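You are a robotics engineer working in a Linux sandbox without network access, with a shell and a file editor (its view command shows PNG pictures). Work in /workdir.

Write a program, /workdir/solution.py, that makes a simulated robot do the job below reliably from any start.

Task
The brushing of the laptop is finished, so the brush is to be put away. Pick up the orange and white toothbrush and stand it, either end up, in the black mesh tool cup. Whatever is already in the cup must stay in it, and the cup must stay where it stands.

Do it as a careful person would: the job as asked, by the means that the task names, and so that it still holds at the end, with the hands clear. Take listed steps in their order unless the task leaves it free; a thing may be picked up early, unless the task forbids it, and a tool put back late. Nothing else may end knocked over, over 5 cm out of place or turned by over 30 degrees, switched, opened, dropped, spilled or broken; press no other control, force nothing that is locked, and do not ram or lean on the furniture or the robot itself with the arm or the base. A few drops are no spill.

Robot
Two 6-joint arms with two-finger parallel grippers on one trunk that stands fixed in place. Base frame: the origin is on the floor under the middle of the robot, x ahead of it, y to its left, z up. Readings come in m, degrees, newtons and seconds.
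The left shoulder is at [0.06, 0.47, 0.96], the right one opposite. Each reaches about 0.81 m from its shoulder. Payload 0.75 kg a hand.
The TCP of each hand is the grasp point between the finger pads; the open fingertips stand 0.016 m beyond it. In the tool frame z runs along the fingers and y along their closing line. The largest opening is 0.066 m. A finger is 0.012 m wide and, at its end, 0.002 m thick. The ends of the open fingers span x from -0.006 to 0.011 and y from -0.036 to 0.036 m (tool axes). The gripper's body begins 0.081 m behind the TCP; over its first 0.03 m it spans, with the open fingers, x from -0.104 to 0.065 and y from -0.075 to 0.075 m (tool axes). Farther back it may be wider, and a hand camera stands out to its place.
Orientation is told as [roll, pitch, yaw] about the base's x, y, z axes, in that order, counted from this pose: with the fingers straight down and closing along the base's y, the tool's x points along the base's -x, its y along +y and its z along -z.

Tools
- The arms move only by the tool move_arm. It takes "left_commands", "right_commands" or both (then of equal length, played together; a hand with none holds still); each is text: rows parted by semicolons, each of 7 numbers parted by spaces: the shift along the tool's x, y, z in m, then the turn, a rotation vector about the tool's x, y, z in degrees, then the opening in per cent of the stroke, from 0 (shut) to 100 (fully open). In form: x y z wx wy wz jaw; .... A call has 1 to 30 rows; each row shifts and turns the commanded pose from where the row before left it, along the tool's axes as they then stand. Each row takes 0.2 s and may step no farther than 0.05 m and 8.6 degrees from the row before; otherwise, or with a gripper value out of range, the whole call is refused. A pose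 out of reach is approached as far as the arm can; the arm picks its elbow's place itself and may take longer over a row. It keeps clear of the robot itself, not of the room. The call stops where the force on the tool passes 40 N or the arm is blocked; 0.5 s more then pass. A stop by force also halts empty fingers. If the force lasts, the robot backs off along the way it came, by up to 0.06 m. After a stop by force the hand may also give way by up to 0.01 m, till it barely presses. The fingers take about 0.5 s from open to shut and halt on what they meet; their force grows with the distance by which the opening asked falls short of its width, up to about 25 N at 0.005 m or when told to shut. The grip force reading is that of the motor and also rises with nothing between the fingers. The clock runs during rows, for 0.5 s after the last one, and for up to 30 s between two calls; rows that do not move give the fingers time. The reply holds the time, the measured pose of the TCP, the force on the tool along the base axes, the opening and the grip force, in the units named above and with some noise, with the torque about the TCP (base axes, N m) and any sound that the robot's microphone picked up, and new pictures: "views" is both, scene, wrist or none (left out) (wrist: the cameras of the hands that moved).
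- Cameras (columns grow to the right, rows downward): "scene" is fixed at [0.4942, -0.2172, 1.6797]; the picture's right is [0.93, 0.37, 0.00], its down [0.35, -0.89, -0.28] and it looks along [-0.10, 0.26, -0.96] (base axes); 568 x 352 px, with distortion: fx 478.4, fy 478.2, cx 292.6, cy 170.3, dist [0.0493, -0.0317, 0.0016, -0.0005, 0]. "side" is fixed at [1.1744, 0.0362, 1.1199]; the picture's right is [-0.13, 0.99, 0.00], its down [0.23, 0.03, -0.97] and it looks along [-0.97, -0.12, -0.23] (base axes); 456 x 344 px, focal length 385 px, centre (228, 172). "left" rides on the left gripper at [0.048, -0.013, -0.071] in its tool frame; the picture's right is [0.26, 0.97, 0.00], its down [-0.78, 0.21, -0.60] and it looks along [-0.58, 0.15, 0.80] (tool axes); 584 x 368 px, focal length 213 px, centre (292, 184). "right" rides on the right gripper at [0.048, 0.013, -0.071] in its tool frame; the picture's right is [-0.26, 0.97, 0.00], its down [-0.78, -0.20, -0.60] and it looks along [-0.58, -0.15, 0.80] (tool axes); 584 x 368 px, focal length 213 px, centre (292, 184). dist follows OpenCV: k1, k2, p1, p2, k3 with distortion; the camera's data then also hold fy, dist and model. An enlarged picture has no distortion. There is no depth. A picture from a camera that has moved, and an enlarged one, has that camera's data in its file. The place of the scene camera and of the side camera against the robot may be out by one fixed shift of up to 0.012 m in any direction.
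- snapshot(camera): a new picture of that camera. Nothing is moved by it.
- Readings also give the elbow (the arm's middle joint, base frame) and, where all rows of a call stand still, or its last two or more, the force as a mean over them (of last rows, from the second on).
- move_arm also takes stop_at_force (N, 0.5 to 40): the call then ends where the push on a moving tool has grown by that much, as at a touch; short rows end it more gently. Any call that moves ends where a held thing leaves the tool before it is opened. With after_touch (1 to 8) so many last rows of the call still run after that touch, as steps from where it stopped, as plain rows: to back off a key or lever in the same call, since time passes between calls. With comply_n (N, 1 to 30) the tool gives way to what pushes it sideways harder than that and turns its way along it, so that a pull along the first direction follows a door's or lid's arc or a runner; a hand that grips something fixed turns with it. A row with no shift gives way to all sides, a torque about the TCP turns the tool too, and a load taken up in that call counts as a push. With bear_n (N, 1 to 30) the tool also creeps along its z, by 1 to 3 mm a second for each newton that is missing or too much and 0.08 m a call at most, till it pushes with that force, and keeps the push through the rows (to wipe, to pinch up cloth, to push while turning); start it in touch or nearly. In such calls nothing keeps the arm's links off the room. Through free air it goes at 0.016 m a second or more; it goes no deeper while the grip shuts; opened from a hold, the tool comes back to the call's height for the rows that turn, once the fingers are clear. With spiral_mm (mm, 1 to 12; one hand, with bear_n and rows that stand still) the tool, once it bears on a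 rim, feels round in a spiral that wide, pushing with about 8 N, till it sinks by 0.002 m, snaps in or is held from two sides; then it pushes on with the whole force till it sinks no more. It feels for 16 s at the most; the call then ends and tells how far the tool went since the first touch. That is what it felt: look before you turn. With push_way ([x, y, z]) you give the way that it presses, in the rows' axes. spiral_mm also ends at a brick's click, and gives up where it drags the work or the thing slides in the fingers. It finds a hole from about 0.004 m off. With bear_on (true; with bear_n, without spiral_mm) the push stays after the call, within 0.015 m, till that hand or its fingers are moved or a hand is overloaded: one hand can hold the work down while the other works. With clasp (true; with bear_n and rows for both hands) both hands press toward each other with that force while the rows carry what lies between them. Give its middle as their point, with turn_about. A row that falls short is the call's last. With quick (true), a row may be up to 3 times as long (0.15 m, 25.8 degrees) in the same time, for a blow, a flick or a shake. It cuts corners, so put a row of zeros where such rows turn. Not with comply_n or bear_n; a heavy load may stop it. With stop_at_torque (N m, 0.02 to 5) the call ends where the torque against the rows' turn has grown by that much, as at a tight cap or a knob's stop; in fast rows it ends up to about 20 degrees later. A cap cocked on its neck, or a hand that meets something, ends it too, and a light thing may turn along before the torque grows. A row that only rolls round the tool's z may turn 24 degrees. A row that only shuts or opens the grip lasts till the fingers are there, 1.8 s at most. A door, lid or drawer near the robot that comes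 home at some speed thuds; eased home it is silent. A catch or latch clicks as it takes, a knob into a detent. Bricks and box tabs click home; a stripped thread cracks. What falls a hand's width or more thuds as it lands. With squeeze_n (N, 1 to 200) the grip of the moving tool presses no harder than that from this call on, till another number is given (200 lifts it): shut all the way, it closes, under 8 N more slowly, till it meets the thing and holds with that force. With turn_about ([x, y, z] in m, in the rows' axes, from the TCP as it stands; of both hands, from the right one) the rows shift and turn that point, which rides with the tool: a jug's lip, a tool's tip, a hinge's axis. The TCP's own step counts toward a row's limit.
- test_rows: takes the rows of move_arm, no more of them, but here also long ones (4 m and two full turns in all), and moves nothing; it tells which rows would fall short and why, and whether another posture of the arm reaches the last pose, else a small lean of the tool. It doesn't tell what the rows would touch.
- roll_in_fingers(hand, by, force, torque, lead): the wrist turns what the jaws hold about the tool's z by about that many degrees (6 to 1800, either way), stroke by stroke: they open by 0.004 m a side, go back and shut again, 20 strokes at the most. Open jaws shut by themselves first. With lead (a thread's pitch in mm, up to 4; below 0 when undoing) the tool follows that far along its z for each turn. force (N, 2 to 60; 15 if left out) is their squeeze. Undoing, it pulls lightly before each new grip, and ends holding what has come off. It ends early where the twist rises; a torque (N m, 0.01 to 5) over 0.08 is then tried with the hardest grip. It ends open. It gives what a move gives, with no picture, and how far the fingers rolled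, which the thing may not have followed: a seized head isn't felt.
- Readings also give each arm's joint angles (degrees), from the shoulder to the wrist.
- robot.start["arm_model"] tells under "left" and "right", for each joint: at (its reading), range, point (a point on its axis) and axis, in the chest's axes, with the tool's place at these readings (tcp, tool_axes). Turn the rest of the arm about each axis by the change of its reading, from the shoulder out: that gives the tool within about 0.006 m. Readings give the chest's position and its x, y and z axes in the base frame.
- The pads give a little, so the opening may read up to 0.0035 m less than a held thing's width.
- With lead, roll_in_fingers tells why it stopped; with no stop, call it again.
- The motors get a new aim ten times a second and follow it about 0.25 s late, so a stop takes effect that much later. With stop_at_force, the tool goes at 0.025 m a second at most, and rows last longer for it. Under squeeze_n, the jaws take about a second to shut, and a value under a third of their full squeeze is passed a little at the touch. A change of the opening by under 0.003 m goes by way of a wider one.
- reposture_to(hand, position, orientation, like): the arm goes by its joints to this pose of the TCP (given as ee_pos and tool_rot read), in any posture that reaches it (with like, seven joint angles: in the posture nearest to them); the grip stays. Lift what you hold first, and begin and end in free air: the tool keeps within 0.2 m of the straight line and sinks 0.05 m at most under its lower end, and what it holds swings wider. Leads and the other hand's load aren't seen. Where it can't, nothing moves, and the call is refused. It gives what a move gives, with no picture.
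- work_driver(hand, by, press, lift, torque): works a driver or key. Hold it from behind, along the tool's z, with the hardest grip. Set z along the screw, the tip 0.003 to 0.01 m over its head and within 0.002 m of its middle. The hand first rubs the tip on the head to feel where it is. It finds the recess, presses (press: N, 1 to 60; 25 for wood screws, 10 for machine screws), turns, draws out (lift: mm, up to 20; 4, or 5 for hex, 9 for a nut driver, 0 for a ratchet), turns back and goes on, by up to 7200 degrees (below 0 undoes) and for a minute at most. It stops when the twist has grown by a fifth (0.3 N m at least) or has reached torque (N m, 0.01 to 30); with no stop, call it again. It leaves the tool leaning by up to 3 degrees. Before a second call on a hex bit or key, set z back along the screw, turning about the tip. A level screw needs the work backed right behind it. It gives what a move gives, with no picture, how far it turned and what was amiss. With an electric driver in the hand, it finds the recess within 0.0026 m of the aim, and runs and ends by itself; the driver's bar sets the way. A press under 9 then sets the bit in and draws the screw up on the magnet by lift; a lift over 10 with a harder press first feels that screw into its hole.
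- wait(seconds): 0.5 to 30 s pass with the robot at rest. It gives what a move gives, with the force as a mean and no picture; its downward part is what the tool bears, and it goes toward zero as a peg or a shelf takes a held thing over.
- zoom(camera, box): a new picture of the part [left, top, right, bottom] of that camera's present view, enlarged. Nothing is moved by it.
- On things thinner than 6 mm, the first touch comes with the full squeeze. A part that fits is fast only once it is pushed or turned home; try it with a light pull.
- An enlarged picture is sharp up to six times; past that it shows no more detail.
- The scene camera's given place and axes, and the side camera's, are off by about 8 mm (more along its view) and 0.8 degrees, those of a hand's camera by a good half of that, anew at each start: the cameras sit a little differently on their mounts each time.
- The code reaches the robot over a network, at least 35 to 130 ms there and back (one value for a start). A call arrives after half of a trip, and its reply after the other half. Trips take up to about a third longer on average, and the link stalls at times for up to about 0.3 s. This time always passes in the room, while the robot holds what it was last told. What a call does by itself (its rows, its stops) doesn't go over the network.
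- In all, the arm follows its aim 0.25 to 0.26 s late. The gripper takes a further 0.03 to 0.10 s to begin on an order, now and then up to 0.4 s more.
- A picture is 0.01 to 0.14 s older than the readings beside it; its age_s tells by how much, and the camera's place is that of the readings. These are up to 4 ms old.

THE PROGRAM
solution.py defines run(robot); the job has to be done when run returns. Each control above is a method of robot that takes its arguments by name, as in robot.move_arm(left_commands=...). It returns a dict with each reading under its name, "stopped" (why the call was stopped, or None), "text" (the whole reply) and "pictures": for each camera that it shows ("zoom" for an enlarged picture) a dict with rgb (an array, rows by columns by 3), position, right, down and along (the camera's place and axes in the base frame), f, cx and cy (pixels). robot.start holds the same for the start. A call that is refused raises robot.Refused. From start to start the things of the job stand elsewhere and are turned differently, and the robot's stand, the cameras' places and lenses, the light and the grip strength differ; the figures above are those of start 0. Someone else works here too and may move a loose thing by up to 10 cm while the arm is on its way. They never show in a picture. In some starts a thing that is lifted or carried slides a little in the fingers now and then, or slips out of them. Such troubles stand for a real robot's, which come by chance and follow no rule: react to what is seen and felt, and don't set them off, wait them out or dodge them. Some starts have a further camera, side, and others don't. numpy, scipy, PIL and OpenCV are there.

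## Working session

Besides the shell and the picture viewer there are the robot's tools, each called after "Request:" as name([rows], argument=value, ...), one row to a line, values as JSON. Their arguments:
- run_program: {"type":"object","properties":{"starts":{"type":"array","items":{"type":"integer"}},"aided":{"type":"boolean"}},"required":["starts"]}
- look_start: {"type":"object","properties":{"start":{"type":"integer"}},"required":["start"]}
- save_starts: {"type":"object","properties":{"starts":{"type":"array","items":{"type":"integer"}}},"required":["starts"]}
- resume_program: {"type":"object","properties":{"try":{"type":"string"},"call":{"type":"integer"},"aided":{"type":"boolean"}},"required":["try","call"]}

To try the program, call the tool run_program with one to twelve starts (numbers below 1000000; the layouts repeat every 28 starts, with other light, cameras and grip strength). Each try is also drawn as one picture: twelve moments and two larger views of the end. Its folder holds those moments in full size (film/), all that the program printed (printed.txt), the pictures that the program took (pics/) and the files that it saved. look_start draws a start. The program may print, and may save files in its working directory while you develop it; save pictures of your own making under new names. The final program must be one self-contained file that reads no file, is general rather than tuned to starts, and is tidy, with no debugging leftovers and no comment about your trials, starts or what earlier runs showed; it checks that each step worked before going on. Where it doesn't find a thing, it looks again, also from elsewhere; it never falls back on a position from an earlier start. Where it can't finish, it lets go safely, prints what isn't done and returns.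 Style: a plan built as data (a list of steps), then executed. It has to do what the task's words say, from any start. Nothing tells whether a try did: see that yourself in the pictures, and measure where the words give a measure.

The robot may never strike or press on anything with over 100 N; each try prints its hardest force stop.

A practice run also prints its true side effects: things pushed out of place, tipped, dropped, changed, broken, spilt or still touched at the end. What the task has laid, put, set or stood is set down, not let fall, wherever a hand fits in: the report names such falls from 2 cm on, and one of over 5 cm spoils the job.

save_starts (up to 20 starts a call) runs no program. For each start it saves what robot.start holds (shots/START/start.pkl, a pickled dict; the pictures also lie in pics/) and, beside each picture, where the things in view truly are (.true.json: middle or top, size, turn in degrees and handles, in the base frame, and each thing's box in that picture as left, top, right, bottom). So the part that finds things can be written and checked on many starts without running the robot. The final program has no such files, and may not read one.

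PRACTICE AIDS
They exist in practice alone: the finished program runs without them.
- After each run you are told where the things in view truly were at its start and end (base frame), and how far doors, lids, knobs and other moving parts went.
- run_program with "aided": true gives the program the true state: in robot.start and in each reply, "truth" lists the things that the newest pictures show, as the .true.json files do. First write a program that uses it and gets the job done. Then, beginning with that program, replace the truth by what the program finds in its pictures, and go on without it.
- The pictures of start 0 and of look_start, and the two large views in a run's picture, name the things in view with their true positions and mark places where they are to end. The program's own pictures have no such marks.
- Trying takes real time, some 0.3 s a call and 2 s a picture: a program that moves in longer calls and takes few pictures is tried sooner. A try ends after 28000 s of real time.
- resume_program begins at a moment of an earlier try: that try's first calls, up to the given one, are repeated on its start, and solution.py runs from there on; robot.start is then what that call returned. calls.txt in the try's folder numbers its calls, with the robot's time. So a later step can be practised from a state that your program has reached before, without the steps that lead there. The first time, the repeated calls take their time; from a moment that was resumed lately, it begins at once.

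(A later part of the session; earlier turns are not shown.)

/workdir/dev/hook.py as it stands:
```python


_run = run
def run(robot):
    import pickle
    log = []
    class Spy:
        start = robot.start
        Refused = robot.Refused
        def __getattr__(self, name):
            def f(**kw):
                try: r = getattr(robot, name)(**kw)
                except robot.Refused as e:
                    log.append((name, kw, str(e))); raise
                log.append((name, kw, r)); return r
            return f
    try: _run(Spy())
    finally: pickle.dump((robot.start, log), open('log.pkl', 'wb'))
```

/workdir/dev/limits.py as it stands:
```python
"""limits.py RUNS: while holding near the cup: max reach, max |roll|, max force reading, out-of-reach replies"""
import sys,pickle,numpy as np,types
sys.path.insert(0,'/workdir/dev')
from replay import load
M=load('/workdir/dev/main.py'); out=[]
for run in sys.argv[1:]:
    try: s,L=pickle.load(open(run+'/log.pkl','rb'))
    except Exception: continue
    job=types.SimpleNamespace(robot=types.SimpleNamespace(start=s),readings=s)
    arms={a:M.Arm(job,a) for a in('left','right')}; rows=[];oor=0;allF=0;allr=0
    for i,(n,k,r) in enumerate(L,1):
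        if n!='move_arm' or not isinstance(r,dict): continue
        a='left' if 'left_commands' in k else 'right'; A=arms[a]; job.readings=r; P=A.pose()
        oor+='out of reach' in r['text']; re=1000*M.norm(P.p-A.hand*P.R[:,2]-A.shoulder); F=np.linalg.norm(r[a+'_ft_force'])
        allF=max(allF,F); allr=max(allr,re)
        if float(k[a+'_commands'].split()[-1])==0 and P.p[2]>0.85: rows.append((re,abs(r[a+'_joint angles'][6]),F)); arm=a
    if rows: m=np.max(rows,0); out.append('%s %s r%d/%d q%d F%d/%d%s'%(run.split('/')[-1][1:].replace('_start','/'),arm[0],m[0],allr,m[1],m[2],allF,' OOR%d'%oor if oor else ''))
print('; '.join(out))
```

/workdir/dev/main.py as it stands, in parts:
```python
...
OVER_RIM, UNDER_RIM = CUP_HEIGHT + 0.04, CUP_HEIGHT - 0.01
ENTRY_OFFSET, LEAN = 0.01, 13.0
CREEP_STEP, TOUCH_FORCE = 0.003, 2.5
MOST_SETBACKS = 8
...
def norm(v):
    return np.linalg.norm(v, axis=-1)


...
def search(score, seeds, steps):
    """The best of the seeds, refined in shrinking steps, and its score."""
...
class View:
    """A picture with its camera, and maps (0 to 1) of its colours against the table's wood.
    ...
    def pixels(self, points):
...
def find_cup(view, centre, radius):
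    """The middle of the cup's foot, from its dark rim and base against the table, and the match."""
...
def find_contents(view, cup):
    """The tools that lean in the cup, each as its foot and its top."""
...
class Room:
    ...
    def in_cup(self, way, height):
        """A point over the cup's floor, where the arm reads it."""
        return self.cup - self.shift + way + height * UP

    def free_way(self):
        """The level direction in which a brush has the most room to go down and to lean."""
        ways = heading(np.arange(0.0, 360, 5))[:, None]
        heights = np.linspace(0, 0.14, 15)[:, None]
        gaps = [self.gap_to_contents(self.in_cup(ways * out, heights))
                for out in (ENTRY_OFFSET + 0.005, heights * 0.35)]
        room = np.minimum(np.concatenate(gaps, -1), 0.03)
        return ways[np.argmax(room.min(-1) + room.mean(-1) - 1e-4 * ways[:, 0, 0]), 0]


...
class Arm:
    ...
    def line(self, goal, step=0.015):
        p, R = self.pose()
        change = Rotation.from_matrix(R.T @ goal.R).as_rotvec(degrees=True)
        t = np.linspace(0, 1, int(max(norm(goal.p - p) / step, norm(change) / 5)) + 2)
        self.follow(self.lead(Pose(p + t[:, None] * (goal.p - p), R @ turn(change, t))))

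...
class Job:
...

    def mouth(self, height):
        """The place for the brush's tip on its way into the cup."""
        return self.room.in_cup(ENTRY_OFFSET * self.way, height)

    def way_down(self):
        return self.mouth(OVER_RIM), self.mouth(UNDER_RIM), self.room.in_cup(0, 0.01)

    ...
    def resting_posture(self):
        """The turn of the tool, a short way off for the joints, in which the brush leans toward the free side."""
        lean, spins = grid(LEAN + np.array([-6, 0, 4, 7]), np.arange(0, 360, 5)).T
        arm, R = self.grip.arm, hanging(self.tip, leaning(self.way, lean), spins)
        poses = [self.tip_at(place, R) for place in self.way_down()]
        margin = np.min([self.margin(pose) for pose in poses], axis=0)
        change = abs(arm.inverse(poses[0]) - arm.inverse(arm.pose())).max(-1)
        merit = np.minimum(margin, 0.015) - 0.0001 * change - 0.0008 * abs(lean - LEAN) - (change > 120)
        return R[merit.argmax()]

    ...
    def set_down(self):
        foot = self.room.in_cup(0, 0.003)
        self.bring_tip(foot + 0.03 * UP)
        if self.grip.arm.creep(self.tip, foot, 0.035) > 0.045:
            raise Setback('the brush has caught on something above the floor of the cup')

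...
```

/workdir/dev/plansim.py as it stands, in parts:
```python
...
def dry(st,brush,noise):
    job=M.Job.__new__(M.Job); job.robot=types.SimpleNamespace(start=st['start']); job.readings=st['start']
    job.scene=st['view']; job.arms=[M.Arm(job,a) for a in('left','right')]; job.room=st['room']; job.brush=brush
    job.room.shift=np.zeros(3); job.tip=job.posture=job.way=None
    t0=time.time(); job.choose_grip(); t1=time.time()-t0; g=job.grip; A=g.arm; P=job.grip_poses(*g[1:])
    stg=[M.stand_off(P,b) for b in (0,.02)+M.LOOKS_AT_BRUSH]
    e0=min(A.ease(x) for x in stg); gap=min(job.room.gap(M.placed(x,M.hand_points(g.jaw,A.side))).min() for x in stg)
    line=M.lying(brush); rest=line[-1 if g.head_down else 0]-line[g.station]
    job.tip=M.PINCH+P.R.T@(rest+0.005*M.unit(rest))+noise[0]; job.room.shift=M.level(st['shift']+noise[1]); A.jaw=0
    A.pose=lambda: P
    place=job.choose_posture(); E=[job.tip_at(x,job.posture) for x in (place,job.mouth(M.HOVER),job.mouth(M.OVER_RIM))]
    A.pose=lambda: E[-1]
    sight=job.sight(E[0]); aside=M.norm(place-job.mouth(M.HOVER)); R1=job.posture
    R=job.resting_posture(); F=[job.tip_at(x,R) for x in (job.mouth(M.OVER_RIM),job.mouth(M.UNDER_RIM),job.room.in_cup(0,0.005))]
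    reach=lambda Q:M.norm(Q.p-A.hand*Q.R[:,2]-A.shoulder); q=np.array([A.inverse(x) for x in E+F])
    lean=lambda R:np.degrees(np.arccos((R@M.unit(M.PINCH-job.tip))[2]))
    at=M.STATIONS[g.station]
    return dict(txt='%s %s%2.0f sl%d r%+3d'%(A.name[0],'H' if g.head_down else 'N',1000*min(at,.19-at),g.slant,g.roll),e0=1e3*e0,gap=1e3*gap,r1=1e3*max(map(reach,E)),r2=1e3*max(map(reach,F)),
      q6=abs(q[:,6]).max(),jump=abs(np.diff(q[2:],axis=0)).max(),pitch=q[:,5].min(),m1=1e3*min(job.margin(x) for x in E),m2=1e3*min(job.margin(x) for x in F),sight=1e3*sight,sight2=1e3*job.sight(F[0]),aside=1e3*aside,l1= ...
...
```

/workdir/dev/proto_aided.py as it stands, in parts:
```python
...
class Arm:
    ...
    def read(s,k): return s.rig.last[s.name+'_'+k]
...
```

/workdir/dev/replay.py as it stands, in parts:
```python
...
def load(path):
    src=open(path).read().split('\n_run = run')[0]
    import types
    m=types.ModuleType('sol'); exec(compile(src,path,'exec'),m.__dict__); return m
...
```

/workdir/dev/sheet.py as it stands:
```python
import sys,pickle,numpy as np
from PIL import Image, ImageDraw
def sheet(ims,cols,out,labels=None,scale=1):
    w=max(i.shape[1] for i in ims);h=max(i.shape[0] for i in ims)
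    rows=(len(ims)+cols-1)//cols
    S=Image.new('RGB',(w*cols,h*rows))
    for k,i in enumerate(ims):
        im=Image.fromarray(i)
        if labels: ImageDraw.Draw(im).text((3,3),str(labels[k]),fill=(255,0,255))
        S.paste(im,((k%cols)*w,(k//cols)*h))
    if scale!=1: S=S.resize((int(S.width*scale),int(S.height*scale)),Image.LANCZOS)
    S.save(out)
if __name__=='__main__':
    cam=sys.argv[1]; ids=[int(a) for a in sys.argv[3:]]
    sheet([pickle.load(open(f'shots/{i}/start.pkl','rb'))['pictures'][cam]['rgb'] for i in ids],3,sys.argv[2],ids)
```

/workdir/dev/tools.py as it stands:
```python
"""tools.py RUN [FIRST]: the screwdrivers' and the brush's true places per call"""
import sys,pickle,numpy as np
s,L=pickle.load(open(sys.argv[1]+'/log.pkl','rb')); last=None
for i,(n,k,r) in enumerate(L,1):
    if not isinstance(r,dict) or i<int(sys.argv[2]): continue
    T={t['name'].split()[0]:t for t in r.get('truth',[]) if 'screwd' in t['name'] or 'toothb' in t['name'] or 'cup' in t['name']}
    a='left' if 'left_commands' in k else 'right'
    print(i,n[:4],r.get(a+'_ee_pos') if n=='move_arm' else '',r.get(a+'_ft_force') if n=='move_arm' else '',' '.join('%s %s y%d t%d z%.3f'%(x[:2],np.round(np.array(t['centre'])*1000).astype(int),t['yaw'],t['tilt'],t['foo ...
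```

```bash
cd /workdir; python - <<'EOF'
import sys,pickle,numpy as np,cv2
sys.path.insert(0,'dev')
from replay import load
from sheet import sheet
np.set_printoptions(precision=3,suppress=True)
M=load('dev/main.py'); ims=[];labs=[]
for run in ('020_start22','020_start27','020_start4','020_start10','020_start20','019_start3'):
    s,L=pickle.load(open(f'runs/{run}/log.pkl','rb'))
    r=[r for n,k,r in L if n=='zoom'][0]; T={t['name']:t for t in r['truth']}
    c0=np.array(T['mesh tool cup']['centre']); c0[2]=M.TABLE
    v=M.View(r['pictures']['zoom'],c0+0.07*M.UP); cup,m=M.find_cup(v,c0,0.045); st=M.find_contents(v,cup)
    im=v.picture['rgb'].copy()
    for f,t in st: cv2.circle(im,tuple(v.pixels(f).astype(int).tolist()),3,(255,255,0),1); cv2.circle(im,tuple(v.pixels(t).astype(int).tolist()),3,(0,255,0),1)
    cv2.circle(im,tuple(v.pixels(cup).astype(int).tolist()),2,(255,0,255),-1)
    for ax,col in (([0.03,0,0],(255,0,0)),([0,0.03,0],(0,255,0))): cv2.line(im,tuple(v.pixels(cup+[-.08,0,0]).astype(int).tolist()),tuple(v.pixels(cup+[-.08,0,0]+ax).astype(int).tolist()),col,1)
    im=(255*(im/255)**0.6).astype(np.uint8)
    ims.append(cv2.resize(im,(480,480)));labs.append(run)
    print(run,[((f-cup)[:2]*1000//1,(t-cup)*1000//1) for f,t in st])
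print({k:v for k,v in T['grey precision screwdriver'].items()}, T['teal precision screwdriver'])
sheet(ims,3,'/tmp/cups.png',labs)
EOF
```

```text
020_start22 [(array([34., -2.]), array([-55., -34., 142.])), (array([ 24., -26.]), array([ -4.,  41., 108.]))]
020_start27 [(array([34., -3.]), array([-52., -36., 142.])), (array([ 22., -27.]), array([ -1.,  41., 108.]))]
020_start4 [(array([34., -2.]), array([-55., -34., 142.])), (array([ 23., -27.]), array([ -8.,  44., 114.]))]
020_start10 [(array([34., -5.]), array([-55., -32., 142.])), (array([ 18., -30.]), array([ -3.,  41., 108.]))]
020_start20 [(array([34., -2.]), array([-55., -34., 142.])), (array([ 20., -29.]), array([ -6.,  41., 108.]))]
019_start3 [(array([34., -5.]), array([-55., -32., 142.])), (array([ 20., -29.]), array([ -6.,  41., 108.]))]
{'name': 'grey precision screwdriver', 'centre': [0.54, -0.123, 0.83], 'size': [0.011, 0.011, 0.139], 'yaw': -143.0, 'tilt': 36, 'foot_top_z': [0.77, 0.891]} {'name': 'teal precision screwdriver', 'centre': [0.524, -0.146, 0.84], 'size': [0.014, 0.014, 0.156], 'yaw': -98.0, 'tilt': 33, 'foot_top_z': [0.769, 0.91]}
```

View /tmp/cups.png

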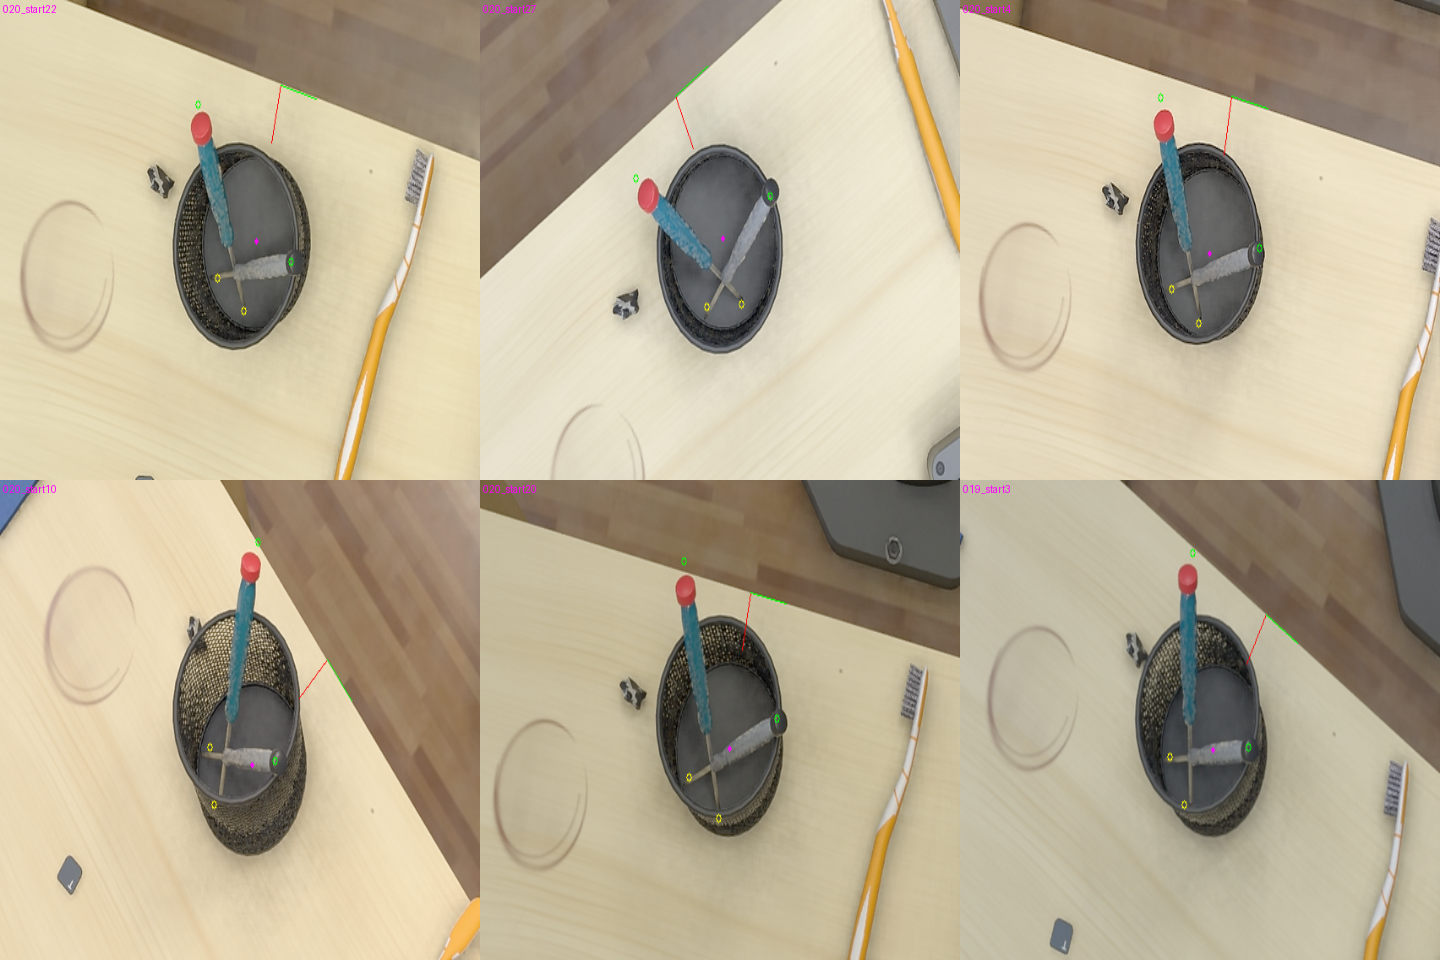

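```bash
cd /workdir; ls runs/020_start22; cat > dev/nudge.py <<'EOF'
import sys,pickle,numpy as np
out=[]
for run in sys.argv[1:]:
    try: s,L=pickle.load(open(run+'/log.pkl','rb'))
    except Exception: continue
    if 'truth' not in s: continue
    first={};last={};ev=[]
    rel=max([i for i,(n,k,r) in enumerate(L,1) if n=='move_arm' and float(list(k.values())[0].split()[-1])==0] or [0])
    for i,(n,k,r) in enumerate(L,1):
        for t in (r.get('truth',[]) if isinstance(r,dict) else []):
            if 'precision screwd' in t['name'] and np.hypot(t['centre'][0]-.555,t['centre'][1]+.11)<.08:
                nm=t['name'][0]; first.setdefault(nm,t)
                if nm in last and abs((t['yaw']-last[nm]['yaw']+180)%360-180)>3: ev.append('%s%+d'%(nm,i-rel))
                last[nm]=t
    d={n:abs((last[n]['yaw']-first[n]['yaw']+180)%360-180) for n in first}
    out.append((max(d.values(),default=0),run.split('/')[-1][1:].replace('_start','/'),ev))
print(len(out),'runs;',' '.join('%s:%d%s'%(r,d,e) for d,r,e in sorted(out,reverse=True) if d>3).replace("'",''))
EOF
python dev/nudge.py runs/009* runs/01* runs/02*
```

```text
calls.txt
film
film.png
log.pkl
pics
printed.txt
solution.py
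59 runs; 20/22:27[g-12] 17/27:20[t-28, g-28] 10/14:13[t+1, g+1] 16/6:11[g+1] 10/18:11[g-19] 15/10:10[g-1] 09/43:10[g+2] 15/27:8[g-2] 10/15:8[g+1] 09/36:8[g-62] 14/12:6[t+1, g+1] 13/39:6[g+1] 10/36:5[t-33] 09/67:5[t+1, g+1] 20/10:4[] 17/22:4[] 14/9:4[] 14/6:4[t+1] 13/23:4[]
```

```bash
cd /workdir; python - <<'EOF'
s=open('dev/main.py').read()
def rep(a,b):
    global s
    assert s.count(a)==1,(s.count(a),a)
    s=s.replace(a,b)
rep("ENTRY_OFFSET, LEAN = 0.01, 13.0\n","OFF_CENTRE, LEAN = 0.008, 11.0          # of the standing brush, toward the free side of the cup\n")
rep("for out in (ENTRY_OFFSET + 0.005, heights * 0.35)]","for out in (2 * OFF_CENTRE, heights * 0.35)]")
rep("self.room.in_cup(ENTRY_OFFSET * self.way, height)","self.room.in_cup(OFF_CENTRE * self.way, height)")
rep("self.mouth(UNDER_RIM), self.room.in_cup(0, 0.01)","self.mouth(UNDER_RIM), self.mouth(0.01)")
rep("LEAN + np.array([-6, 0, 4, 7])","LEAN + np.array([-3, 0, 3, 6])")
rep("foot = self.room.in_cup(0, 0.003)","foot = self.mouth(0.003)")
s=s.replace("self.mouth(","self.over_foot(").replace("def mouth(self, height):","def over_foot(self, height):")
rep('''"""The place for the brush's tip on its way into the cup."""''','''"""A point over the place where the brush's tip is to stand."""''')
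open('dev/main.py','w').write(s)
EOF
sed -i 's/job.mouth(/job.over_foot(/g; s/job.room.in_cup(0,0.005)/job.over_foot(0.005)/' dev/plansim.py; awk 'length>120{print FILENAME": "FNR}' dev/main.py; python dev/plansim.py dev/main.py 3; cat dev/main.py dev/hook.py > solution.py
```

```text
e0 [11 18 34 57 66]; gap [ 9 15 21 44 59]; r1 [405 429 520 578 587]; r2 [454 482 536 585 587]; q6 [ 85  95 114 144 160]; jump [11 14 23 36 56]; pitch [14 17 35 66 82]; m1 [13 20 41 43 43]; m2 [12 13 17 17 18]; sight [16 17 21 24 28]; sight2 [-12  -5   5  16  23]; aside [0 0 0 0 0]; l1 [ 6 11 17 25 29]; l2 [11 11 11 11 14]; t [50 52 56 60 62]; 
```

Request:
run_program(starts=[22,14,15,6,2,23], aided=true)

```text
start 22: the program ran to its end; ended at 80 s after 60 calls; force stops 0; side effects: none; picture: runs/021_start22/film.png
truly, at the start (base frame, m): orange toothbrush middle [0.598, -0.023, 0.777], turned 172.0 degrees; mesh tool cup middle [0.58, -0.13, 0.82], turned -90.0 degrees; teal precision screwdriver middle [0.574, -0.146, 0.84], turned -98.0 degrees; grey precision screwdriver middle [0.59, -0.123, 0.83], turned -143.0 degrees; wad of old tape middle [0.569, -0.211, 0.775]; right click key middle [0.541, 0.227, 0.787], slid to -0.0 (shut 0.0, open 0.001); wad of old tape middle [0.55, -0.48, 0.775]
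truly, at the end (base frame, m): orange toothbrush middle [0.561, -0.105, 0.866], turned 119.0 degrees; mesh tool cup middle [0.58, -0.13, 0.82], turned -90.0 degrees; row of bristles middle [0.547, -0.081, 0.952], turned to 0.0 degrees (shut -55.0, open 55.0); row of bristles middle [0.547, -0.082, 0.95], turned to 0.0 degrees (shut -55.0, open 55.0); teal precision screwdriver middle [0.574, -0.146, 0.84], turned -98.0 degrees; right click key middle [0.541, 0.227, 0.787], slid to -0.0 (shut 0.0, open 0.001); touchpad middle [0.568, 0.246, 0.787], slid to -0.0 (shut 0.0, open 0.001); wad of old tape middle [0.55, -0.48, 0.775]; wad of old tape middle [0.569, -0.211, 0.775]; grey precision screwdriver middle [0.591, -0.123, 0.83], turned -142.0 degrees; fn key middle [0.612, 0.329, 0.787], slid to -0.0 (shut 0.0, open 0.001); home key middle [0.612, 0.314, 0.787], slid to -0.0 (shut 0.0, open 0.001); left alt key middle [0.611, 0.297, 0.787], slid to -0.0 (shut 0.0, open 0.001); left ctrl key middle [0.612, 0.348, 0.787], slid to -0.0 (shut 0.0, open 0.001)
truly, parts that move: right click key slides from 0 (shut) to 1 (open) mm: -0 at the start, -0 to -0 on the way, -0 at the end; touchpad slides from 0 (shut) to 1 (open) mm: -0 at the start, -0 to -0 on the way, -0 at the end; home key slides from 0 (shut) to 1 (open) mm: -0 at the start, -0 to -0 on the way, -0 at the end; fn key slides from 0 (shut) to 1 (open) mm: -0 at the start, -0 to -0 on the way, -0 at the end; left alt key slides from 0 (shut) to 1 (open) mm: -0 at the start, -0 to -0 on the way, -0 at the end; left ctrl key slides from 0 (shut) to 1 (open) mm: -0 at the start, -0 to -0 on the way, -0 at the end; row of bristles turns from -55 (shut) to 55 (open) degrees: -0 at the start, -0 to -0 on the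 way, -0 at the end; row of bristles turns from -55 (shut) to 55 (open) degrees: -0 at the start, -0 to -0 on the way, -0 at the end
The toothbrush stands in the cup.

start 14: the program ran to its end; ended at 78 s after 62 calls; force stops 0; side effects: none; picture: runs/021_start14/film.png
truly, at the start (base frame, m): orange toothbrush middle [0.538, 0.005, 0.777], turned 20.0 degrees; mesh tool cup middle [0.53, -0.13, 0.82], turned -90.0 degrees; teal precision screwdriver middle [0.524, -0.146, 0.84], turned -98.0 degrees; grey precision screwdriver middle [0.54, -0.123, 0.83], turned -143.0 degrees; wad of old tape middle [0.519, -0.211, 0.775]; right click key middle [0.49, 0.227, 0.787], slid to -0.0 (shut 0.0, open 0.001); right arrow key middle [0.547, 0.106, 0.787], slid to -0.0 (shut 0.0, open 0.001); down arrow key middle [0.548, 0.126, 0.787], slid to -0.0 (shut 0.0, open 0.001); left arrow key middle [0.548, 0.146, 0.787], slid to -0.0 (shut 0.0, open 0.001); page down key middle [0.559, 0.105, 0.787], slid to -0.0 (shut 0.0, open 0.001); up arrow key middle [0.56, 0.125, 0.787], slid to -0.0 (shut 0.0, open 0.001); page up key middle [0.56, 0.146, 0.787], slid to -0.0 (shut 0.0, open 0.001); touchpad middle [0.518, 0.246, 0.787], slid to -0.0 (shut 0.0, open 0.001); right ctrl key middle [0.558, 0.165, 0.787], slid to -0.0 (shut 0.0, open 0.001); right shift key middle [0.575, 0.119, 0.787], slid to -0.0 (shut 0.0, open 0.001); menu key middle [0.559, 0.183, 0.787], slid to -0.0 (shut 0.0, open 0.001)
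truly, at the end (base frame, m): orange toothbrush middle [0.51, -0.116, 0.856], turned -26.0 degrees; mesh tool cup middle [0.53, -0.13, 0.82], turned -90.0 degrees; teal precision screwdriver middle [0.525, -0.145, 0.839], turned -96.0 degrees; right click key middle [0.49, 0.227, 0.787], slid to -0.0 (shut 0.0, open 0.001); touchpad middle [0.518, 0.246, 0.787], slid to -0.0 (shut 0.0, open 0.001); wad of old tape middle [0.5, -0.48, 0.775]; wad of old tape middle [0.519, -0.211, 0.775]; grey precision screwdriver middle [0.542, -0.122, 0.831], turned -139.0 degrees; home key middle [0.562, 0.314, 0.787], slid to -0.0 (shut 0.0, open 0.001); fn key middle [0.562, 0.329, 0.787], slid to -0.0 (shut 0.0, open 0.001); left alt key middle [0.561, 0.297, 0.787], slid to -0.0 (shut 0.0, open 0.001); left ctrl key middle [0.562, 0.348, 0.787], slid to -0.0 (shut 0.0, open 0.001); space key middle [0.56, 0.248, 0.787], slid to -0.0 (shut 0.0, open 0.001); letter z key middle [0.579, 0.319, 0.787], slid to -0.0 (shut 0.0, open 0.001); letter x key middle [0.579, 0.3, 0.787], slid to -0.0 (shut 0.0, open 0.001); left shift key middle [0.58, 0.343, 0.787], slid to -0.0 (shut 0.0, open 0.001)
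truly, parts that move: right click key slides from 0 (shut) to 1 (open) mm: -0 at the start, -0 to -0 on the way, -0 at the end; right arrow key slides from 0 (shut) to 1 (open) mm: -0 at the start, -0 to -0 on the way, -0 at the end; down arrow key slides from 0 (shut) to 1 (open) mm: -0 at the start, -0 to -0 on the way, -0 at the end; left arrow key slides from 0 (shut) to 1 (open) mm: -0 at the start, -0 to -0 on the way, -0 at the end; page down key slides from 0 (shut) to 1 (open) mm: -0 at the start, -0 to -0 on the way, -0 at the end; up arrow key slides from 0 (shut) to 1 (open) mm: -0 at the start, -0 to -0 on the way, -0 at the end; page up key slides from 0 (shut) to 1 (open) mm: -0 at the start, -0 to -0 on the way, -0 at the end; touchpad slides from 0 (shut) to 1 (open) mm: -0 at the start, -0 to -0 on the way, -0 at the end
The toothbrush stands in the cup.

start 15: the program ran to its end; ended at 90 s after 64 calls; force stops 0; side effects: none; picture: runs/021_start15/film.png
truly, at the start (base frame, m): orange toothbrush middle [0.588, -0.006, 0.777], turned 14.0 degrees; mesh tool cup middle [0.53, -0.13, 0.82], turned -90.0 degrees; teal precision screwdriver middle [0.524, -0.146, 0.84], turned -98.0 degrees; grey precision screwdriver middle [0.54, -0.123, 0.83], turned -143.0 degrees; wad of old tape middle [0.519, -0.211, 0.775]; right click key middle [0.491, 0.227, 0.787], slid to -0.0 (shut 0.0, open 0.001); right arrow key middle [0.547, 0.105, 0.787], slid to -0.0 (shut 0.0, open 0.001); down arrow key middle [0.548, 0.126, 0.787], slid to -0.0 (shut 0.0, open 0.001); left arrow key middle [0.548, 0.146, 0.787], slid to -0.0 (shut 0.0, open 0.001); page down key middle [0.559, 0.105, 0.787], slid to -0.0 (shut 0.0, open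 0.001); up arrow key middle [0.56, 0.125, 0.787], slid to -0.0 (shut 0.0, open 0.001); page up key middle [0.56, 0.146, 0.787], slid to -0.0 (shut 0.0, open 0.001); right ctrl key middle [0.558, 0.165, 0.787], slid to -0.0 (shut 0.0, open 0.001); touchpad middle [0.518, 0.246, 0.787], slid to -0.0 (shut 0.0, open 0.001); right shift key middle [0.575, 0.119, 0.787], slid to -0.0 (shut 0.0, open 0.001); menu key middle [0.559, 0.183, 0.787], slid to -0.0 (shut 0.0, open 0.001)
truly, at the end (base frame, m): orange toothbrush middle [0.507, -0.123, 0.857], turned -24.0 degrees; mesh tool cup middle [0.53, -0.13, 0.82], turned -90.0 degrees; teal precision screwdriver middle [0.524, -0.146, 0.839], turned -99.0 degrees; right click key middle [0.491, 0.227, 0.787], slid to -0.0 (shut 0.0, open 0.001); touchpad middle [0.518, 0.246, 0.787], slid to -0.0 (shut 0.0, open 0.001); wad of old tape middle [0.5, -0.48, 0.775]; fn key middle [0.562, 0.329, 0.787], slid to -0.0 (shut 0.0, open 0.001); home key middle [0.562, 0.314, 0.787], slid to -0.0 (shut 0.0, open 0.001); wad of old tape middle [0.519, -0.211, 0.775]; left ctrl key middle [0.562, 0.348, 0.787], slid to -0.0 (shut 0.0, open 0.001); left alt key middle [0.561, 0.297, 0.787], slid to -0.0 (shut 0.0, open 0.001); grey precision screwdriver middle [0.541, -0.123, 0.83], turned -142.0 degrees; space key middle [0.56, 0.248, 0.787], slid to -0.0 (shut 0.0, open 0.001); letter z key middle [0.579, 0.319, 0.787], slid to -0.0 (shut 0.0, open 0.001); left shift key middle [0.58, 0.343, 0.787], slid to -0.0 (shut 0.0, open 0.001); letter x key middle [0.579, 0.3, 0.787], slid to -0.0 (shut 0.0, open 0.001)
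truly, parts that move: right click key slides from 0 (shut) to 1 (open) mm: -0 at the start, -0 to -0 on the way, -0 at the end; right arrow key slides from 0 (shut) to 1 (open) mm: -0 at the start, -0 to -0 on the way, -0 at the end; down arrow key slides from 0 (shut) to 1 (open) mm: -0 at the start, -0 to -0 on the way, -0 at the end; left arrow key slides from 0 (shut) to 1 (open) mm: -0 at the start, -0 to -0 on the way, -0 at the end; page down key slides from 0 (shut) to 1 (open) mm: -0 at the start, -0 to -0 on the way, -0 at the end; up arrow key slides from 0 (shut) to 1 (open) mm: -0 at the start, -0 to -0 on the way, -0 at the end; page up key slides from 0 (shut) to 1 (open) mm: -0 at the start, -0 to -0 on the way, -0 at the end; right ctrl key slides from 0 (shut) to 1 (open) mm: -0 at the start, -0 to -0 on the way, -0 at the end
The toothbrush stands in the cup.

start 6: the program ran to its end; ended at 85 s after 68 calls; force stops 0; side effects: none; picture: runs/021_start6/film.png
truly, at the start (base frame, m): orange toothbrush middle [0.592, -0.011, 0.777], turned 31.0 degrees; mesh tool cup middle [0.58, -0.13, 0.82], turned -90.0 degrees; teal precision screwdriver middle [0.574, -0.146, 0.84], turned -98.0 degrees; grey precision screwdriver middle [0.59, -0.123, 0.83], turned -143.0 degrees; wad of old tape middle [0.569, -0.211, 0.775]; right click key middle [0.54, 0.227, 0.787], slid to -0.0 (shut 0.0, open 0.001); right arrow key middle [0.597, 0.106, 0.787], slid to -0.0 (shut 0.0, open 0.001); down arrow key middle [0.598, 0.126, 0.787], slid to -0.0 (shut 0.0, open 0.001); left arrow key middle [0.598, 0.146, 0.787], slid to -0.0 (shut 0.0, open 0.001); page down key middle [0.609, 0.105, 0.787], slid to -0.0 (shut 0.0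, open 0.001); up arrow key middle [0.61, 0.125, 0.787], slid to -0.0 (shut 0.0, open 0.001); page up key middle [0.61, 0.146, 0.787], slid to -0.0 (shut 0.0, open 0.001); touchpad middle [0.568, 0.246, 0.787], slid to -0.0 (shut 0.0, open 0.001); right ctrl key middle [0.608, 0.165, 0.787], slid to -0.0 (shut 0.0, open 0.001); right shift key middle [0.625, 0.119, 0.787], slid to -0.0 (shut 0.0, open 0.001); menu key middle [0.609, 0.183, 0.787], slid to -0.0 (shut 0.0, open 0.001)
truly, at the end (base frame, m): orange toothbrush middle [0.555, -0.111, 0.865], turned -27.0 degrees; mesh tool cup middle [0.58, -0.13, 0.82], turned -90.0 degrees; teal precision screwdriver middle [0.574, -0.146, 0.84], turned -98.0 degrees; right click key middle [0.54, 0.227, 0.787], slid to -0.0 (shut 0.0, open 0.001); touchpad middle [0.568, 0.246, 0.787], slid to -0.0 (shut 0.0, open 0.001); wad of old tape middle [0.55, -0.48, 0.775]; wad of old tape middle [0.569, -0.211, 0.775]; fn key middle [0.612, 0.329, 0.787], slid to -0.0 (shut 0.0, open 0.001); home key middle [0.612, 0.314, 0.787], slid to -0.0 (shut 0.0, open 0.001); left ctrl key middle [0.612, 0.348, 0.787], slid to -0.0 (shut 0.0, open 0.001); left alt key middle [0.611, 0.297, 0.787], slid to -0.0 (shut 0.0, open 0.001); grey precision screwdriver middle [0.591, -0.123, 0.83], turned -142.0 degrees
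truly, parts that move: right click key slides from 0 (shut) to 1 (open) mm: -0 at the start, -0 to -0 on the way, -0 at the end; right arrow key slides from 0 (shut) to 1 (open) mm: -0 at the start, -0 to -0 on the way, -0 at the end; down arrow key slides from 0 (shut) to 1 (open) mm: -0 at the start, -0 to -0 on the way, -0 at the end; left arrow key slides from 0 (shut) to 1 (open) mm: -0 at the start, -0 to -0 on the way, -0 at the end; page down key slides from 0 (shut) to 1 (open) mm: -0 at the start, -0 to -0 on the way, -0 at the end; up arrow key slides from 0 (shut) to 1 (open) mm: -0 at the start, -0 to -0 on the way, -0 at the end; page up key slides from 0 (shut) to 1 (open) mm: -0 at the start, -0 to -0 on the way, -0 at the end; touchpad slides from 0 (shut) to 1 (open) mm: -0 at the start, -0 to -0 on the way, -0 at the end
The toothbrush stands in the cup.

start 2: the program ran to its end; ended at 81 s after 61 calls; force stops 0; side effects: none; picture: runs/021_start2/film.png
truly, at the start (base frame, m): orange toothbrush middle [0.513, -0.031, 0.777], turned -22.0 degrees; mesh tool cup middle [0.53, -0.13, 0.82], turned -90.0 degrees; teal precision screwdriver middle [0.524, -0.146, 0.84], turned -98.0 degrees; grey precision screwdriver middle [0.54, -0.123, 0.83], turned -143.0 degrees; wad of old tape middle [0.519, -0.211, 0.775]; wad of old tape middle [0.5, -0.48, 0.775]; right arrow key middle [0.547, 0.106, 0.787], slid to -0.0 (shut 0.0, open 0.001); right click key middle [0.49, 0.227, 0.787], slid to -0.0 (shut 0.0, open 0.001); down arrow key middle [0.548, 0.126, 0.787], slid to -0.0 (shut 0.0, open 0.001); left arrow key middle [0.548, 0.146, 0.787], slid to -0.0 (shut 0.0, open 0.001); page down key middle [0.559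, 0.105, 0.787], slid to -0.0 (shut 0.0, open 0.001); up arrow key middle [0.56, 0.125, 0.787], slid to -0.0 (shut 0.0, open 0.001); page up key middle [0.56, 0.146, 0.787], slid to -0.0 (shut 0.0, open 0.001); loose letter t keycap middle [0.665, -0.185, 0.771], turned -78.0 degrees; right ctrl key middle [0.558, 0.165, 0.787], slid to -0.0 (shut 0.0, open 0.001); right shift key middle [0.575, 0.119, 0.787], slid to -0.0 (shut 0.0, open 0.001)
truly, at the end (base frame, m): orange toothbrush middle [0.514, -0.12, 0.853], turned -52.0 degrees; mesh tool cup middle [0.53, -0.13, 0.82], turned -90.0 degrees; teal precision screwdriver middle [0.525, -0.146, 0.839], turned -98.0 degrees; right click key middle [0.49, 0.227, 0.787], slid to -0.0 (shut 0.0, open 0.001); touchpad middle [0.518, 0.246, 0.787], slid to -0.0 (shut 0.0, open 0.001); wad of old tape middle [0.5, -0.48, 0.775]; wad of old tape middle [0.519, -0.211, 0.775]; fn key middle [0.562, 0.329, 0.787], slid to -0.0 (shut 0.0, open 0.001); home key middle [0.562, 0.314, 0.787], slid to -0.0 (shut 0.0, open 0.001); left ctrl key middle [0.562, 0.348, 0.787], slid to -0.0 (shut 0.0, open 0.001); left alt key middle [0.561, 0.297, 0.787], slid to -0.0 (shut 0.0, open 0.001); grey precision screwdriver middle [0.542, -0.123, 0.831], turned -140.0 degrees; space key middle [0.56, 0.248, 0.787], slid to -0.0 (shut 0.0, open 0.001); letter z key middle [0.579, 0.319, 0.787], slid to -0.0 (shut 0.0, open 0.001); left shift key middle [0.58, 0.343, 0.787], slid to -0.0 (shut 0.0, open 0.001); letter x key middle [0.579, 0.3, 0.787], slid to -0.0 (shut 0.0, open 0.001)
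truly, parts that move: right arrow key slides from 0 (shut) to 1 (open) mm: -0 at the start, -0 to -0 on the way, -0 at the end; right click key slides from 0 (shut) to 1 (open) mm: -0 at the start, -0 to -0 on the way, -0 at the end; down arrow key slides from 0 (shut) to 1 (open) mm: -0 at the start, -0 to -0 on the way, -0 at the end; left arrow key slides from 0 (shut) to 1 (open) mm: -0 at the start, -0 to -0 on the way, -0 at the end; page down key slides from 0 (shut) to 1 (open) mm: -0 at the start, -0 to -0 on the way, -0 at the end; up arrow key slides from 0 (shut) to 1 (open) mm: -0 at the start, -0 to -0 on the way, -0 at the end; page up key slides from 0 (shut) to 1 (open) mm: -0 at the start, -0 to -0 on the way, -0 at the end; right ctrl key slides from 0 (shut) to 1 (open) mm: -0 at the start, -0 to -0 on the way, -0 at the end
The toothbrush stands in the cup.

start 23: the program ran to its end; ended at 74 s after 53 calls; force stops 0; side effects: none; picture: runs/021_start23/film.png
truly, at the start (base frame, m): orange toothbrush middle [0.593, -0.026, 0.777], turned 0.0 degrees; mesh tool cup middle [0.58, -0.13, 0.82], turned -90.0 degrees; teal precision screwdriver middle [0.574, -0.146, 0.84], turned -98.0 degrees; grey precision screwdriver middle [0.59, -0.123, 0.83], turned -143.0 degrees; wad of old tape middle [0.569, -0.211, 0.775]; wad of old tape middle [0.55, -0.48, 0.775]; right click key middle [0.54, 0.227, 0.787], slid to -0.0 (shut 0.0, open 0.001); right arrow key middle [0.597, 0.106, 0.787], slid to -0.0 (shut 0.0, open 0.001); down arrow key middle [0.598, 0.126, 0.787], slid to -0.0 (shut 0.0, open 0.001); left arrow key middle [0.598, 0.146, 0.787], slid to -0.0 (shut 0.0, open 0.001); page down key middle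 [0.609, 0.105, 0.787], slid to -0.0 (shut 0.0, open 0.001); up arrow key middle [0.61, 0.125, 0.787], slid to -0.0 (shut 0.0, open 0.001); touchpad middle [0.568, 0.246, 0.787], slid to -0.0 (shut 0.0, open 0.001); page up key middle [0.61, 0.146, 0.787], slid to -0.0 (shut 0.0, open 0.001); right ctrl key middle [0.608, 0.165, 0.787], slid to -0.0 (shut 0.0, open 0.001)
truly, at the end (base frame, m): orange toothbrush middle [0.555, -0.121, 0.856], turned -8.0 degrees; mesh tool cup middle [0.58, -0.13, 0.82], turned -90.0 degrees; teal precision screwdriver middle [0.575, -0.145, 0.839], turned -95.0 degrees; right click key middle [0.54, 0.227, 0.787], slid to -0.0 (shut 0.0, open 0.001); touchpad middle [0.568, 0.246, 0.787], slid to -0.0 (shut 0.0, open 0.001); wad of old tape middle [0.55, -0.48, 0.775]; wad of old tape middle [0.569, -0.211, 0.775]; fn key middle [0.612, 0.329, 0.787], slid to -0.0 (shut 0.0, open 0.001); left ctrl key middle [0.612, 0.348, 0.787], slid to -0.0 (shut 0.0, open 0.001); home key middle [0.612, 0.314, 0.787], slid to -0.0 (shut 0.0, open 0.001); left alt key middle [0.611, 0.297, 0.787], slid to -0.0 (shut 0.0, open 0.001); grey precision screwdriver middle [0.593, -0.122, 0.831], turned -129.0 degrees
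truly, parts that move: right click key slides from 0 (shut) to 1 (open) mm: -0 at the start, -0 to -0 on the way, -0 at the end; right arrow key slides from 0 (shut) to 1 (open) mm: -0 at the start, -0 to -0 on the way, -0 at the end; down arrow key slides from 0 (shut) to 1 (open) mm: -0 at the start, -0 to -0 on the way, -0 at the end; left arrow key slides from 0 (shut) to 1 (open) mm: -0 at the start, -0 to -0 on the way, -0 at the end; page down key slides from 0 (shut) to 1 (open) mm: -0 at the start, -0 to -0 on the way, -0 at the end; up arrow key slides from 0 (shut) to 1 (open) mm: -0 at the start, -0 to -0 on the way, -0 at the end; touchpad slides from 0 (shut) to 1 (open) mm: -0 at the start, -0 to -0 on the way, -0 at the end; page up key slides from 0 (shut) to 1 (open) mm: -0 at the start, -0 to -0 on the way, -0 at the end
The toothbrush stands in the cup.
```

```bash
cd /workdir; python dev/summ.py runs/021_start*; python dev/limits.py runs/021_*; python dev/nudge.py runs/021*; python dev/tools.py runs/021_start23 44 | cut -c1-170; python dev/pinches.py | tr ';' '\n' | grep -E "^ ?(19|20|21)/|end" | tr '\n' ';'
```

```text
021_start14  calls 62 cup events [] release(foot,drop) (3, 12) in hand (64, 55, 64) stops 0 0
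021_start15  calls 64 cup events [] release(foot,drop) (2, 11) in hand (52, 52, 59) stops 0 0
021_start2   calls 61 cup events [] release(foot,drop) (2, 13) in hand (62, 50, 63) stops 0 0
021_start22  calls 60 cup events [] release(foot,drop) (2, 2) in hand (42, 42, 52) stops 0 0
021_start23  calls 53 cup events [] release(foot,drop) (3, 12) in hand (52, 51, 59) stops 0 0
021_start6   calls 68 cup events [] release(foot,drop) (3, 3) in hand (70, 57, 70) stops 0 0
21/14 r r555/555 q105 F27/27; 21/15 l r592/592 q137 F33/33; 21/2 r r585/585 q126 F33/33; 21/22 r r588/588 q134 F22/28; 21/23 r r580/580 q105 F30/31; 21/6 r r599/599 q119 F39/39
6 runs; 21/23:14[g+1] 21/14:4[]
44 move [0.538, -0.1037, 0.9249] [0.4, 0.9, 6.1] gr [ 590 -123  830] y-143 t36 z0.770 or [ 554 -119  871] y-33 t95 z0.775 te [ 574 -146  840] y-98 t33 z0.769
45 move [0.5383, -0.1032, 0.9225] [3.1, 3.4, 5.6] gr [ 590 -123  830] y-143 t36 z0.770 or [ 554 -118  869] y-32 t95 z0.773 te [ 574 -146  840] y-98 t33 z0.769
46 move [0.5381, -0.1029, 0.9222] [3.2, 5.7, 6.3] gr [ 590 -123  830] y-143 t36 z0.770 or [ 554 -118  868] y-32 t95 z0.773 te [ 574 -146  840] y-98 t33 z0.769
47 move [0.5385, -0.1027, 0.9221] [1.7, 4.3, 9.1] gr [ 590 -123  830] y-142 t36 z0.770 or [ 555 -118  868] y-32 t95 z0.773 te [ 574 -146  840] y-98 t33 z0.769
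48 move [0.5386, -0.1027, 0.9221] [-3.2, -4.9, 4.4] gr [ 590 -123  830] y-142 t36 z0.770 or [ 555 -118  868] y-32 t95 z0.773 te [ 574 -146  840] y-98 t33 z0.769
49 move [0.5373, -0.1026, 0.92] [-2.0, -3.9, 3.6] gr [ 593 -122  831] y-129 t35 z0.770 or [ 555 -121  856] y-8 t115 z0.770 te [ 575 -145  839] y-95 t34 z0.769
50 move [0.5383, -0.1006, 0.9294] [-0.1, -2.6, -8.2] gr [ 593 -122  831] y-129 t35 z0.770 or [ 555 -121  856] y-8 t115 z0.770 te [ 575 -145  839] y-95 t34 z0.769
51 move [0.465, -0.0804, 1.0011] [0.7, -0.7, -8.9] gr [ 593 -122  831] y-129 t35 z0.770 or [ 555 -121  856] y-8 t115 z0.770 te [ 575 -145  839] y-95 t34 z0.769
52 move [0.2791, -0.3319, 1.0849] [10.7, 8.6, 6.8] gr [ 593 -122  831] y-129 t35 z0.770 or [ 555 -121  856] y-8 t115 z0.770 te [ 575 -145  839] y-95 t34 z0.769
53 zoom   gr [ 593 -122  831] y-129 t35 z0.770 or [ 555 -121  856] y-8 t115 z0.770 te [ 575 -145  839] y-95 t34 z0.769
handle end; 21/6 s30 t83 w10.3>10.3; 21/14 s36 t82 w10.4>10.4; 21/2 s39 t83 w11.0>10.9; 21/15 s47 t75 w10.5>10.5; 21/23 s50 t81 w10.9>10.5;head end; 19/27 s42 t83 w6.3>5.2; 20/20 s45 t86 w6.0>5.8; 19/27 s47 t2 w8.0>6.5; 20/27 s48 t131 w6.6>7.5; 19/18 s51 t151 w6.5>6.3; 19/12 s52 t176 w6.9>6.2; 19/3 s53 t109 w5.6>5.6; 20/4 s54 t83 w6.9>6.8; 19/22 s55 t93 w5.9>5.9; 19/24 s58 t84 w6.3>6.3; 20/22 s58 t79 w5.1>5.0; 21/22 s59 t84 w5.3>5.3; 20/10 s62 t21 w7.8>7.9;
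```

```bash
cd /workdir; for r in 021_start6 020_start4 020_start10 021_start15 012_start1001; do echo $r; python dev/replay.py runs/$r -v | grep -E "^ *[0-9]+ " | python -c "
import sys,re,numpy as np
for l in sys.stdin:
    F=np.array(re.search(r'F \[(.*?)\]',l).group(1).split(),float)
    if np.linalg.norm(F)>29: print('  ',l[:62],int(np.linalg.norm(F)))
" | head -8; done; python dev/reach.py runs/021_start6 30 50 | cut -c1-190
```

```text
021_start6
    41 lean it t r n=11 [ 539. -117. 1060.] F [-21 -24 -11] w 0.0 33
    43 lean it t r n= 3 [ 548. -107. 1059.] F [-22 -26 -11] w 0.0 35
    44 lean it t r n= 1 [ 549. -106. 1058.] F [-22 -27 -11] w 0.0 36
    46 guide the r n= 8 [ 554. -108. 1004.] F [25 30  5] w 0.0103 39
    48 set it on r n= 7 [ 552. -110.  955.] F [20 23  1] w 0.0103 30
020_start4
    31 pinch it  r n= 1 [528.  45. 789.] F [18 23 -1] w 0.0181 B  29
020_start10
    24 pinch it  l n= 1 [555.  85. 796.] F [-21  21   6] w 0.0181 30
    25 pinch it  l n= 1 [555.  85. 796.] F [-21  20   9] w 0.0176 30
    31 turn the  l n=29 [ 537.  -69. 1062.] F [ 16 -25   1] w 0.0 29
021_start15
    14 pinch it  l n= 5 [537.  -5. 814.] F [-18  23   3] w 0.0359 29
    22 pinch it  l n= 1 [537.  -5. 793.] F [-18  23   7] w 0.036  30
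    23 pinch it  l n= 1 [538.  -6. 793.] F [-18  22   8] w 0.036  29
    32 pinch it  l n= 1 [537.  -5. 790.] F [ 18 -23  -2] w 0.018  29
    36 turn the  l n=30 [ 496.  -76. 1059.] F [ 15 -30   3] w 0.0 33
    37 turn the  l n= 8 [ 469. -106. 1070.] F [ 12 -28   0] w 0.0 30
    39 aim its t l n= 1 [ 465. -103. 1070.] F [ 14 -27   0] w 0.0 30
    42 lean it t l n= 5 [ 490. -100. 1052.] F [-15  27  -6] w 0.0 31
012_start1001
    13 pinch it  l n= 5 [515. -14. 810.] F [-16  24   4] w 0.0361 29
    28 turn the  l n=19 [ 467. -101. 1070.] F [ 20 -28   5] w 0.0 34
    30 aim its t l n= 1 [ 466. -100. 1071.] F [ 23 -28   8] w 0.0 37
    31 aim its t l n= 4 [ 464.  -98. 1045.] F [ 20 -26   5] w 0.0 33
    33 lean it t l n= 4 [ 478. -105. 1059.] F [-20  24  -9] w 0.0 32
    34 lean it t l n= 2 [ 479.  -98. 1052.] F [ 24 -30   7] w 0.0 39
    36 lean it t l n= 3 [ 488. -104. 1060.] F [-23  26 -11] w 0.0 36
30 r cmd [ 0.1 -0.   6. ] got [0.1 0.1 0. ] cmd-meas [-1.4  0.  -4. ] ang 0.6 reach m 516 c 516 q [ 50.7  52.1   0.   74.4 -69.1  32.2  68.7] 
31 r cmd [-2.2 -0.4  2. ] got [0. 0. 0.] cmd-meas [-3.6 -0.3 -2. ] ang 0.7 reach m 516 c 515 q [ 50.7  52.1   0.   74.4 -69.2  32.2  68.7] 
32 r cmd [0. 0. 0.] got [-0.9 -0.6 -1.2] cmd-meas [-2.7  0.3 -0.8] ang 0.5 reach m 516 c 515 q [ 50.8  52.1   0.   74.6 -69.2  32.1  68.8] 
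33 r cmd [  1.9  -0.3 201.7] got [ -2.1  -0.4 172. ] cmd-meas [ 1.3  0.3 28.9] ang 2.5 reach m 530 c 532 q [ 50.8  35.6   0.   69.3 -44.5  44.3  38.1] 
35 r cmd [-33.8 -74.9 111.1] got [-29.5 -69.9 115.7] cmd-meas [-3.  -4.7 24.3] ang 2.2 reach m 553 c 554 q [ 57.4  34.3   0.   59.4 -66.5  83.5 -81.4] 
37 r cmd [-12.    8.4  -2.7] got [-11.8   7.8   5.1] cmd-meas [-3.2 -4.  16.6] ang 1.9 reach m 555 c 554 q [ 59.   34.2   0.   58.7 -66.6  85.2 -81.5] 
38 r cmd [  0.2   2.2 -65. ] got [ -2.8  -2.8 -42.2] cmd-meas [-0.2  1.  -6.2] ang 1.0 reach m 539 c 538 q [ 59.1  35.    0.   65.5 -67.3  82.9 -74.7] 
39 r cmd [3.6 6.5 5.3] got [2.6 5.4 1.1] cmd-meas [ 0.8  2.1 -2. ] ang 0.3 reach m 544 c 545 q [ 59.2  35.9   0.   63.7 -67.4  82.8 -75.3] 
41 r cmd [ 51.1 -12.9  22.9] got [49.6 -9.3 22.2] cmd-meas [ 2.3 -1.5 -1.3] ang 0.2 reach m 586 c 587 q [  49.5   40.1    0.    40.5  -42.9   83.6 -115.7] 
43 r cmd [ 8.7  9.1 -1.7] got [ 8.9  9.5 -1.3] cmd-meas [ 2.1 -1.9 -1.8] ang 0.2 reach m 599 c 598 q [  49.5   46.3    0.    29.1  -42.6   87.7 -119.1] 
44 r cmd [ 0.5  0.7 -2. ] got [ 0.7  1.1 -1.1] cmd-meas [ 1.9 -2.3 -2.7] ang 0.1 reach m 600 c 598 q [  49.5   46.9    0.    28.3  -42.6   87.8 -119.1] 
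46 r cmd [  1.8  -3.3 -28.7] got [  5.   -1.8 -54.3] cmd-meas [-1.3 -3.7 22.9] ang 2.5 reach m 585 c 583 q [  48.9   45.     0.    42.   -42.9   79.5 -112.4] 
48 r cmd [ -1.    0.9 -52.6] got [ -1.1  -2.5 -48.7] cmd-meas [-1.2 -0.3 19. ] ang 2.1 reach m 566 c 564 q [  48.9   44.2    0.    53.   -45.3   71.5 -103.5] 
49 r cmd [ -0.2   0.9 -11.7] got [-0.4 -0.3 -3.3] cmd-meas [-1.   0.9 10.5] ang 1.2 reach m 565 c 564 q [  48.9   44.2    0.    53.7  -45.5   71.  -102.6] 
50 r cmd [ -0.4   0.6 -11.4] got [-1.7  0.9 -5.2] cmd-meas [0.3 0.5 4.3] ang 0.4 reach m 563 c 563 q [  49.1   44.2    0.    54.8  -46.1   70.4 -101.8] 
upper+fore 0.605880514228036 hand 0.19971114140177557 [ 0.1 -0.5  1. ]
```

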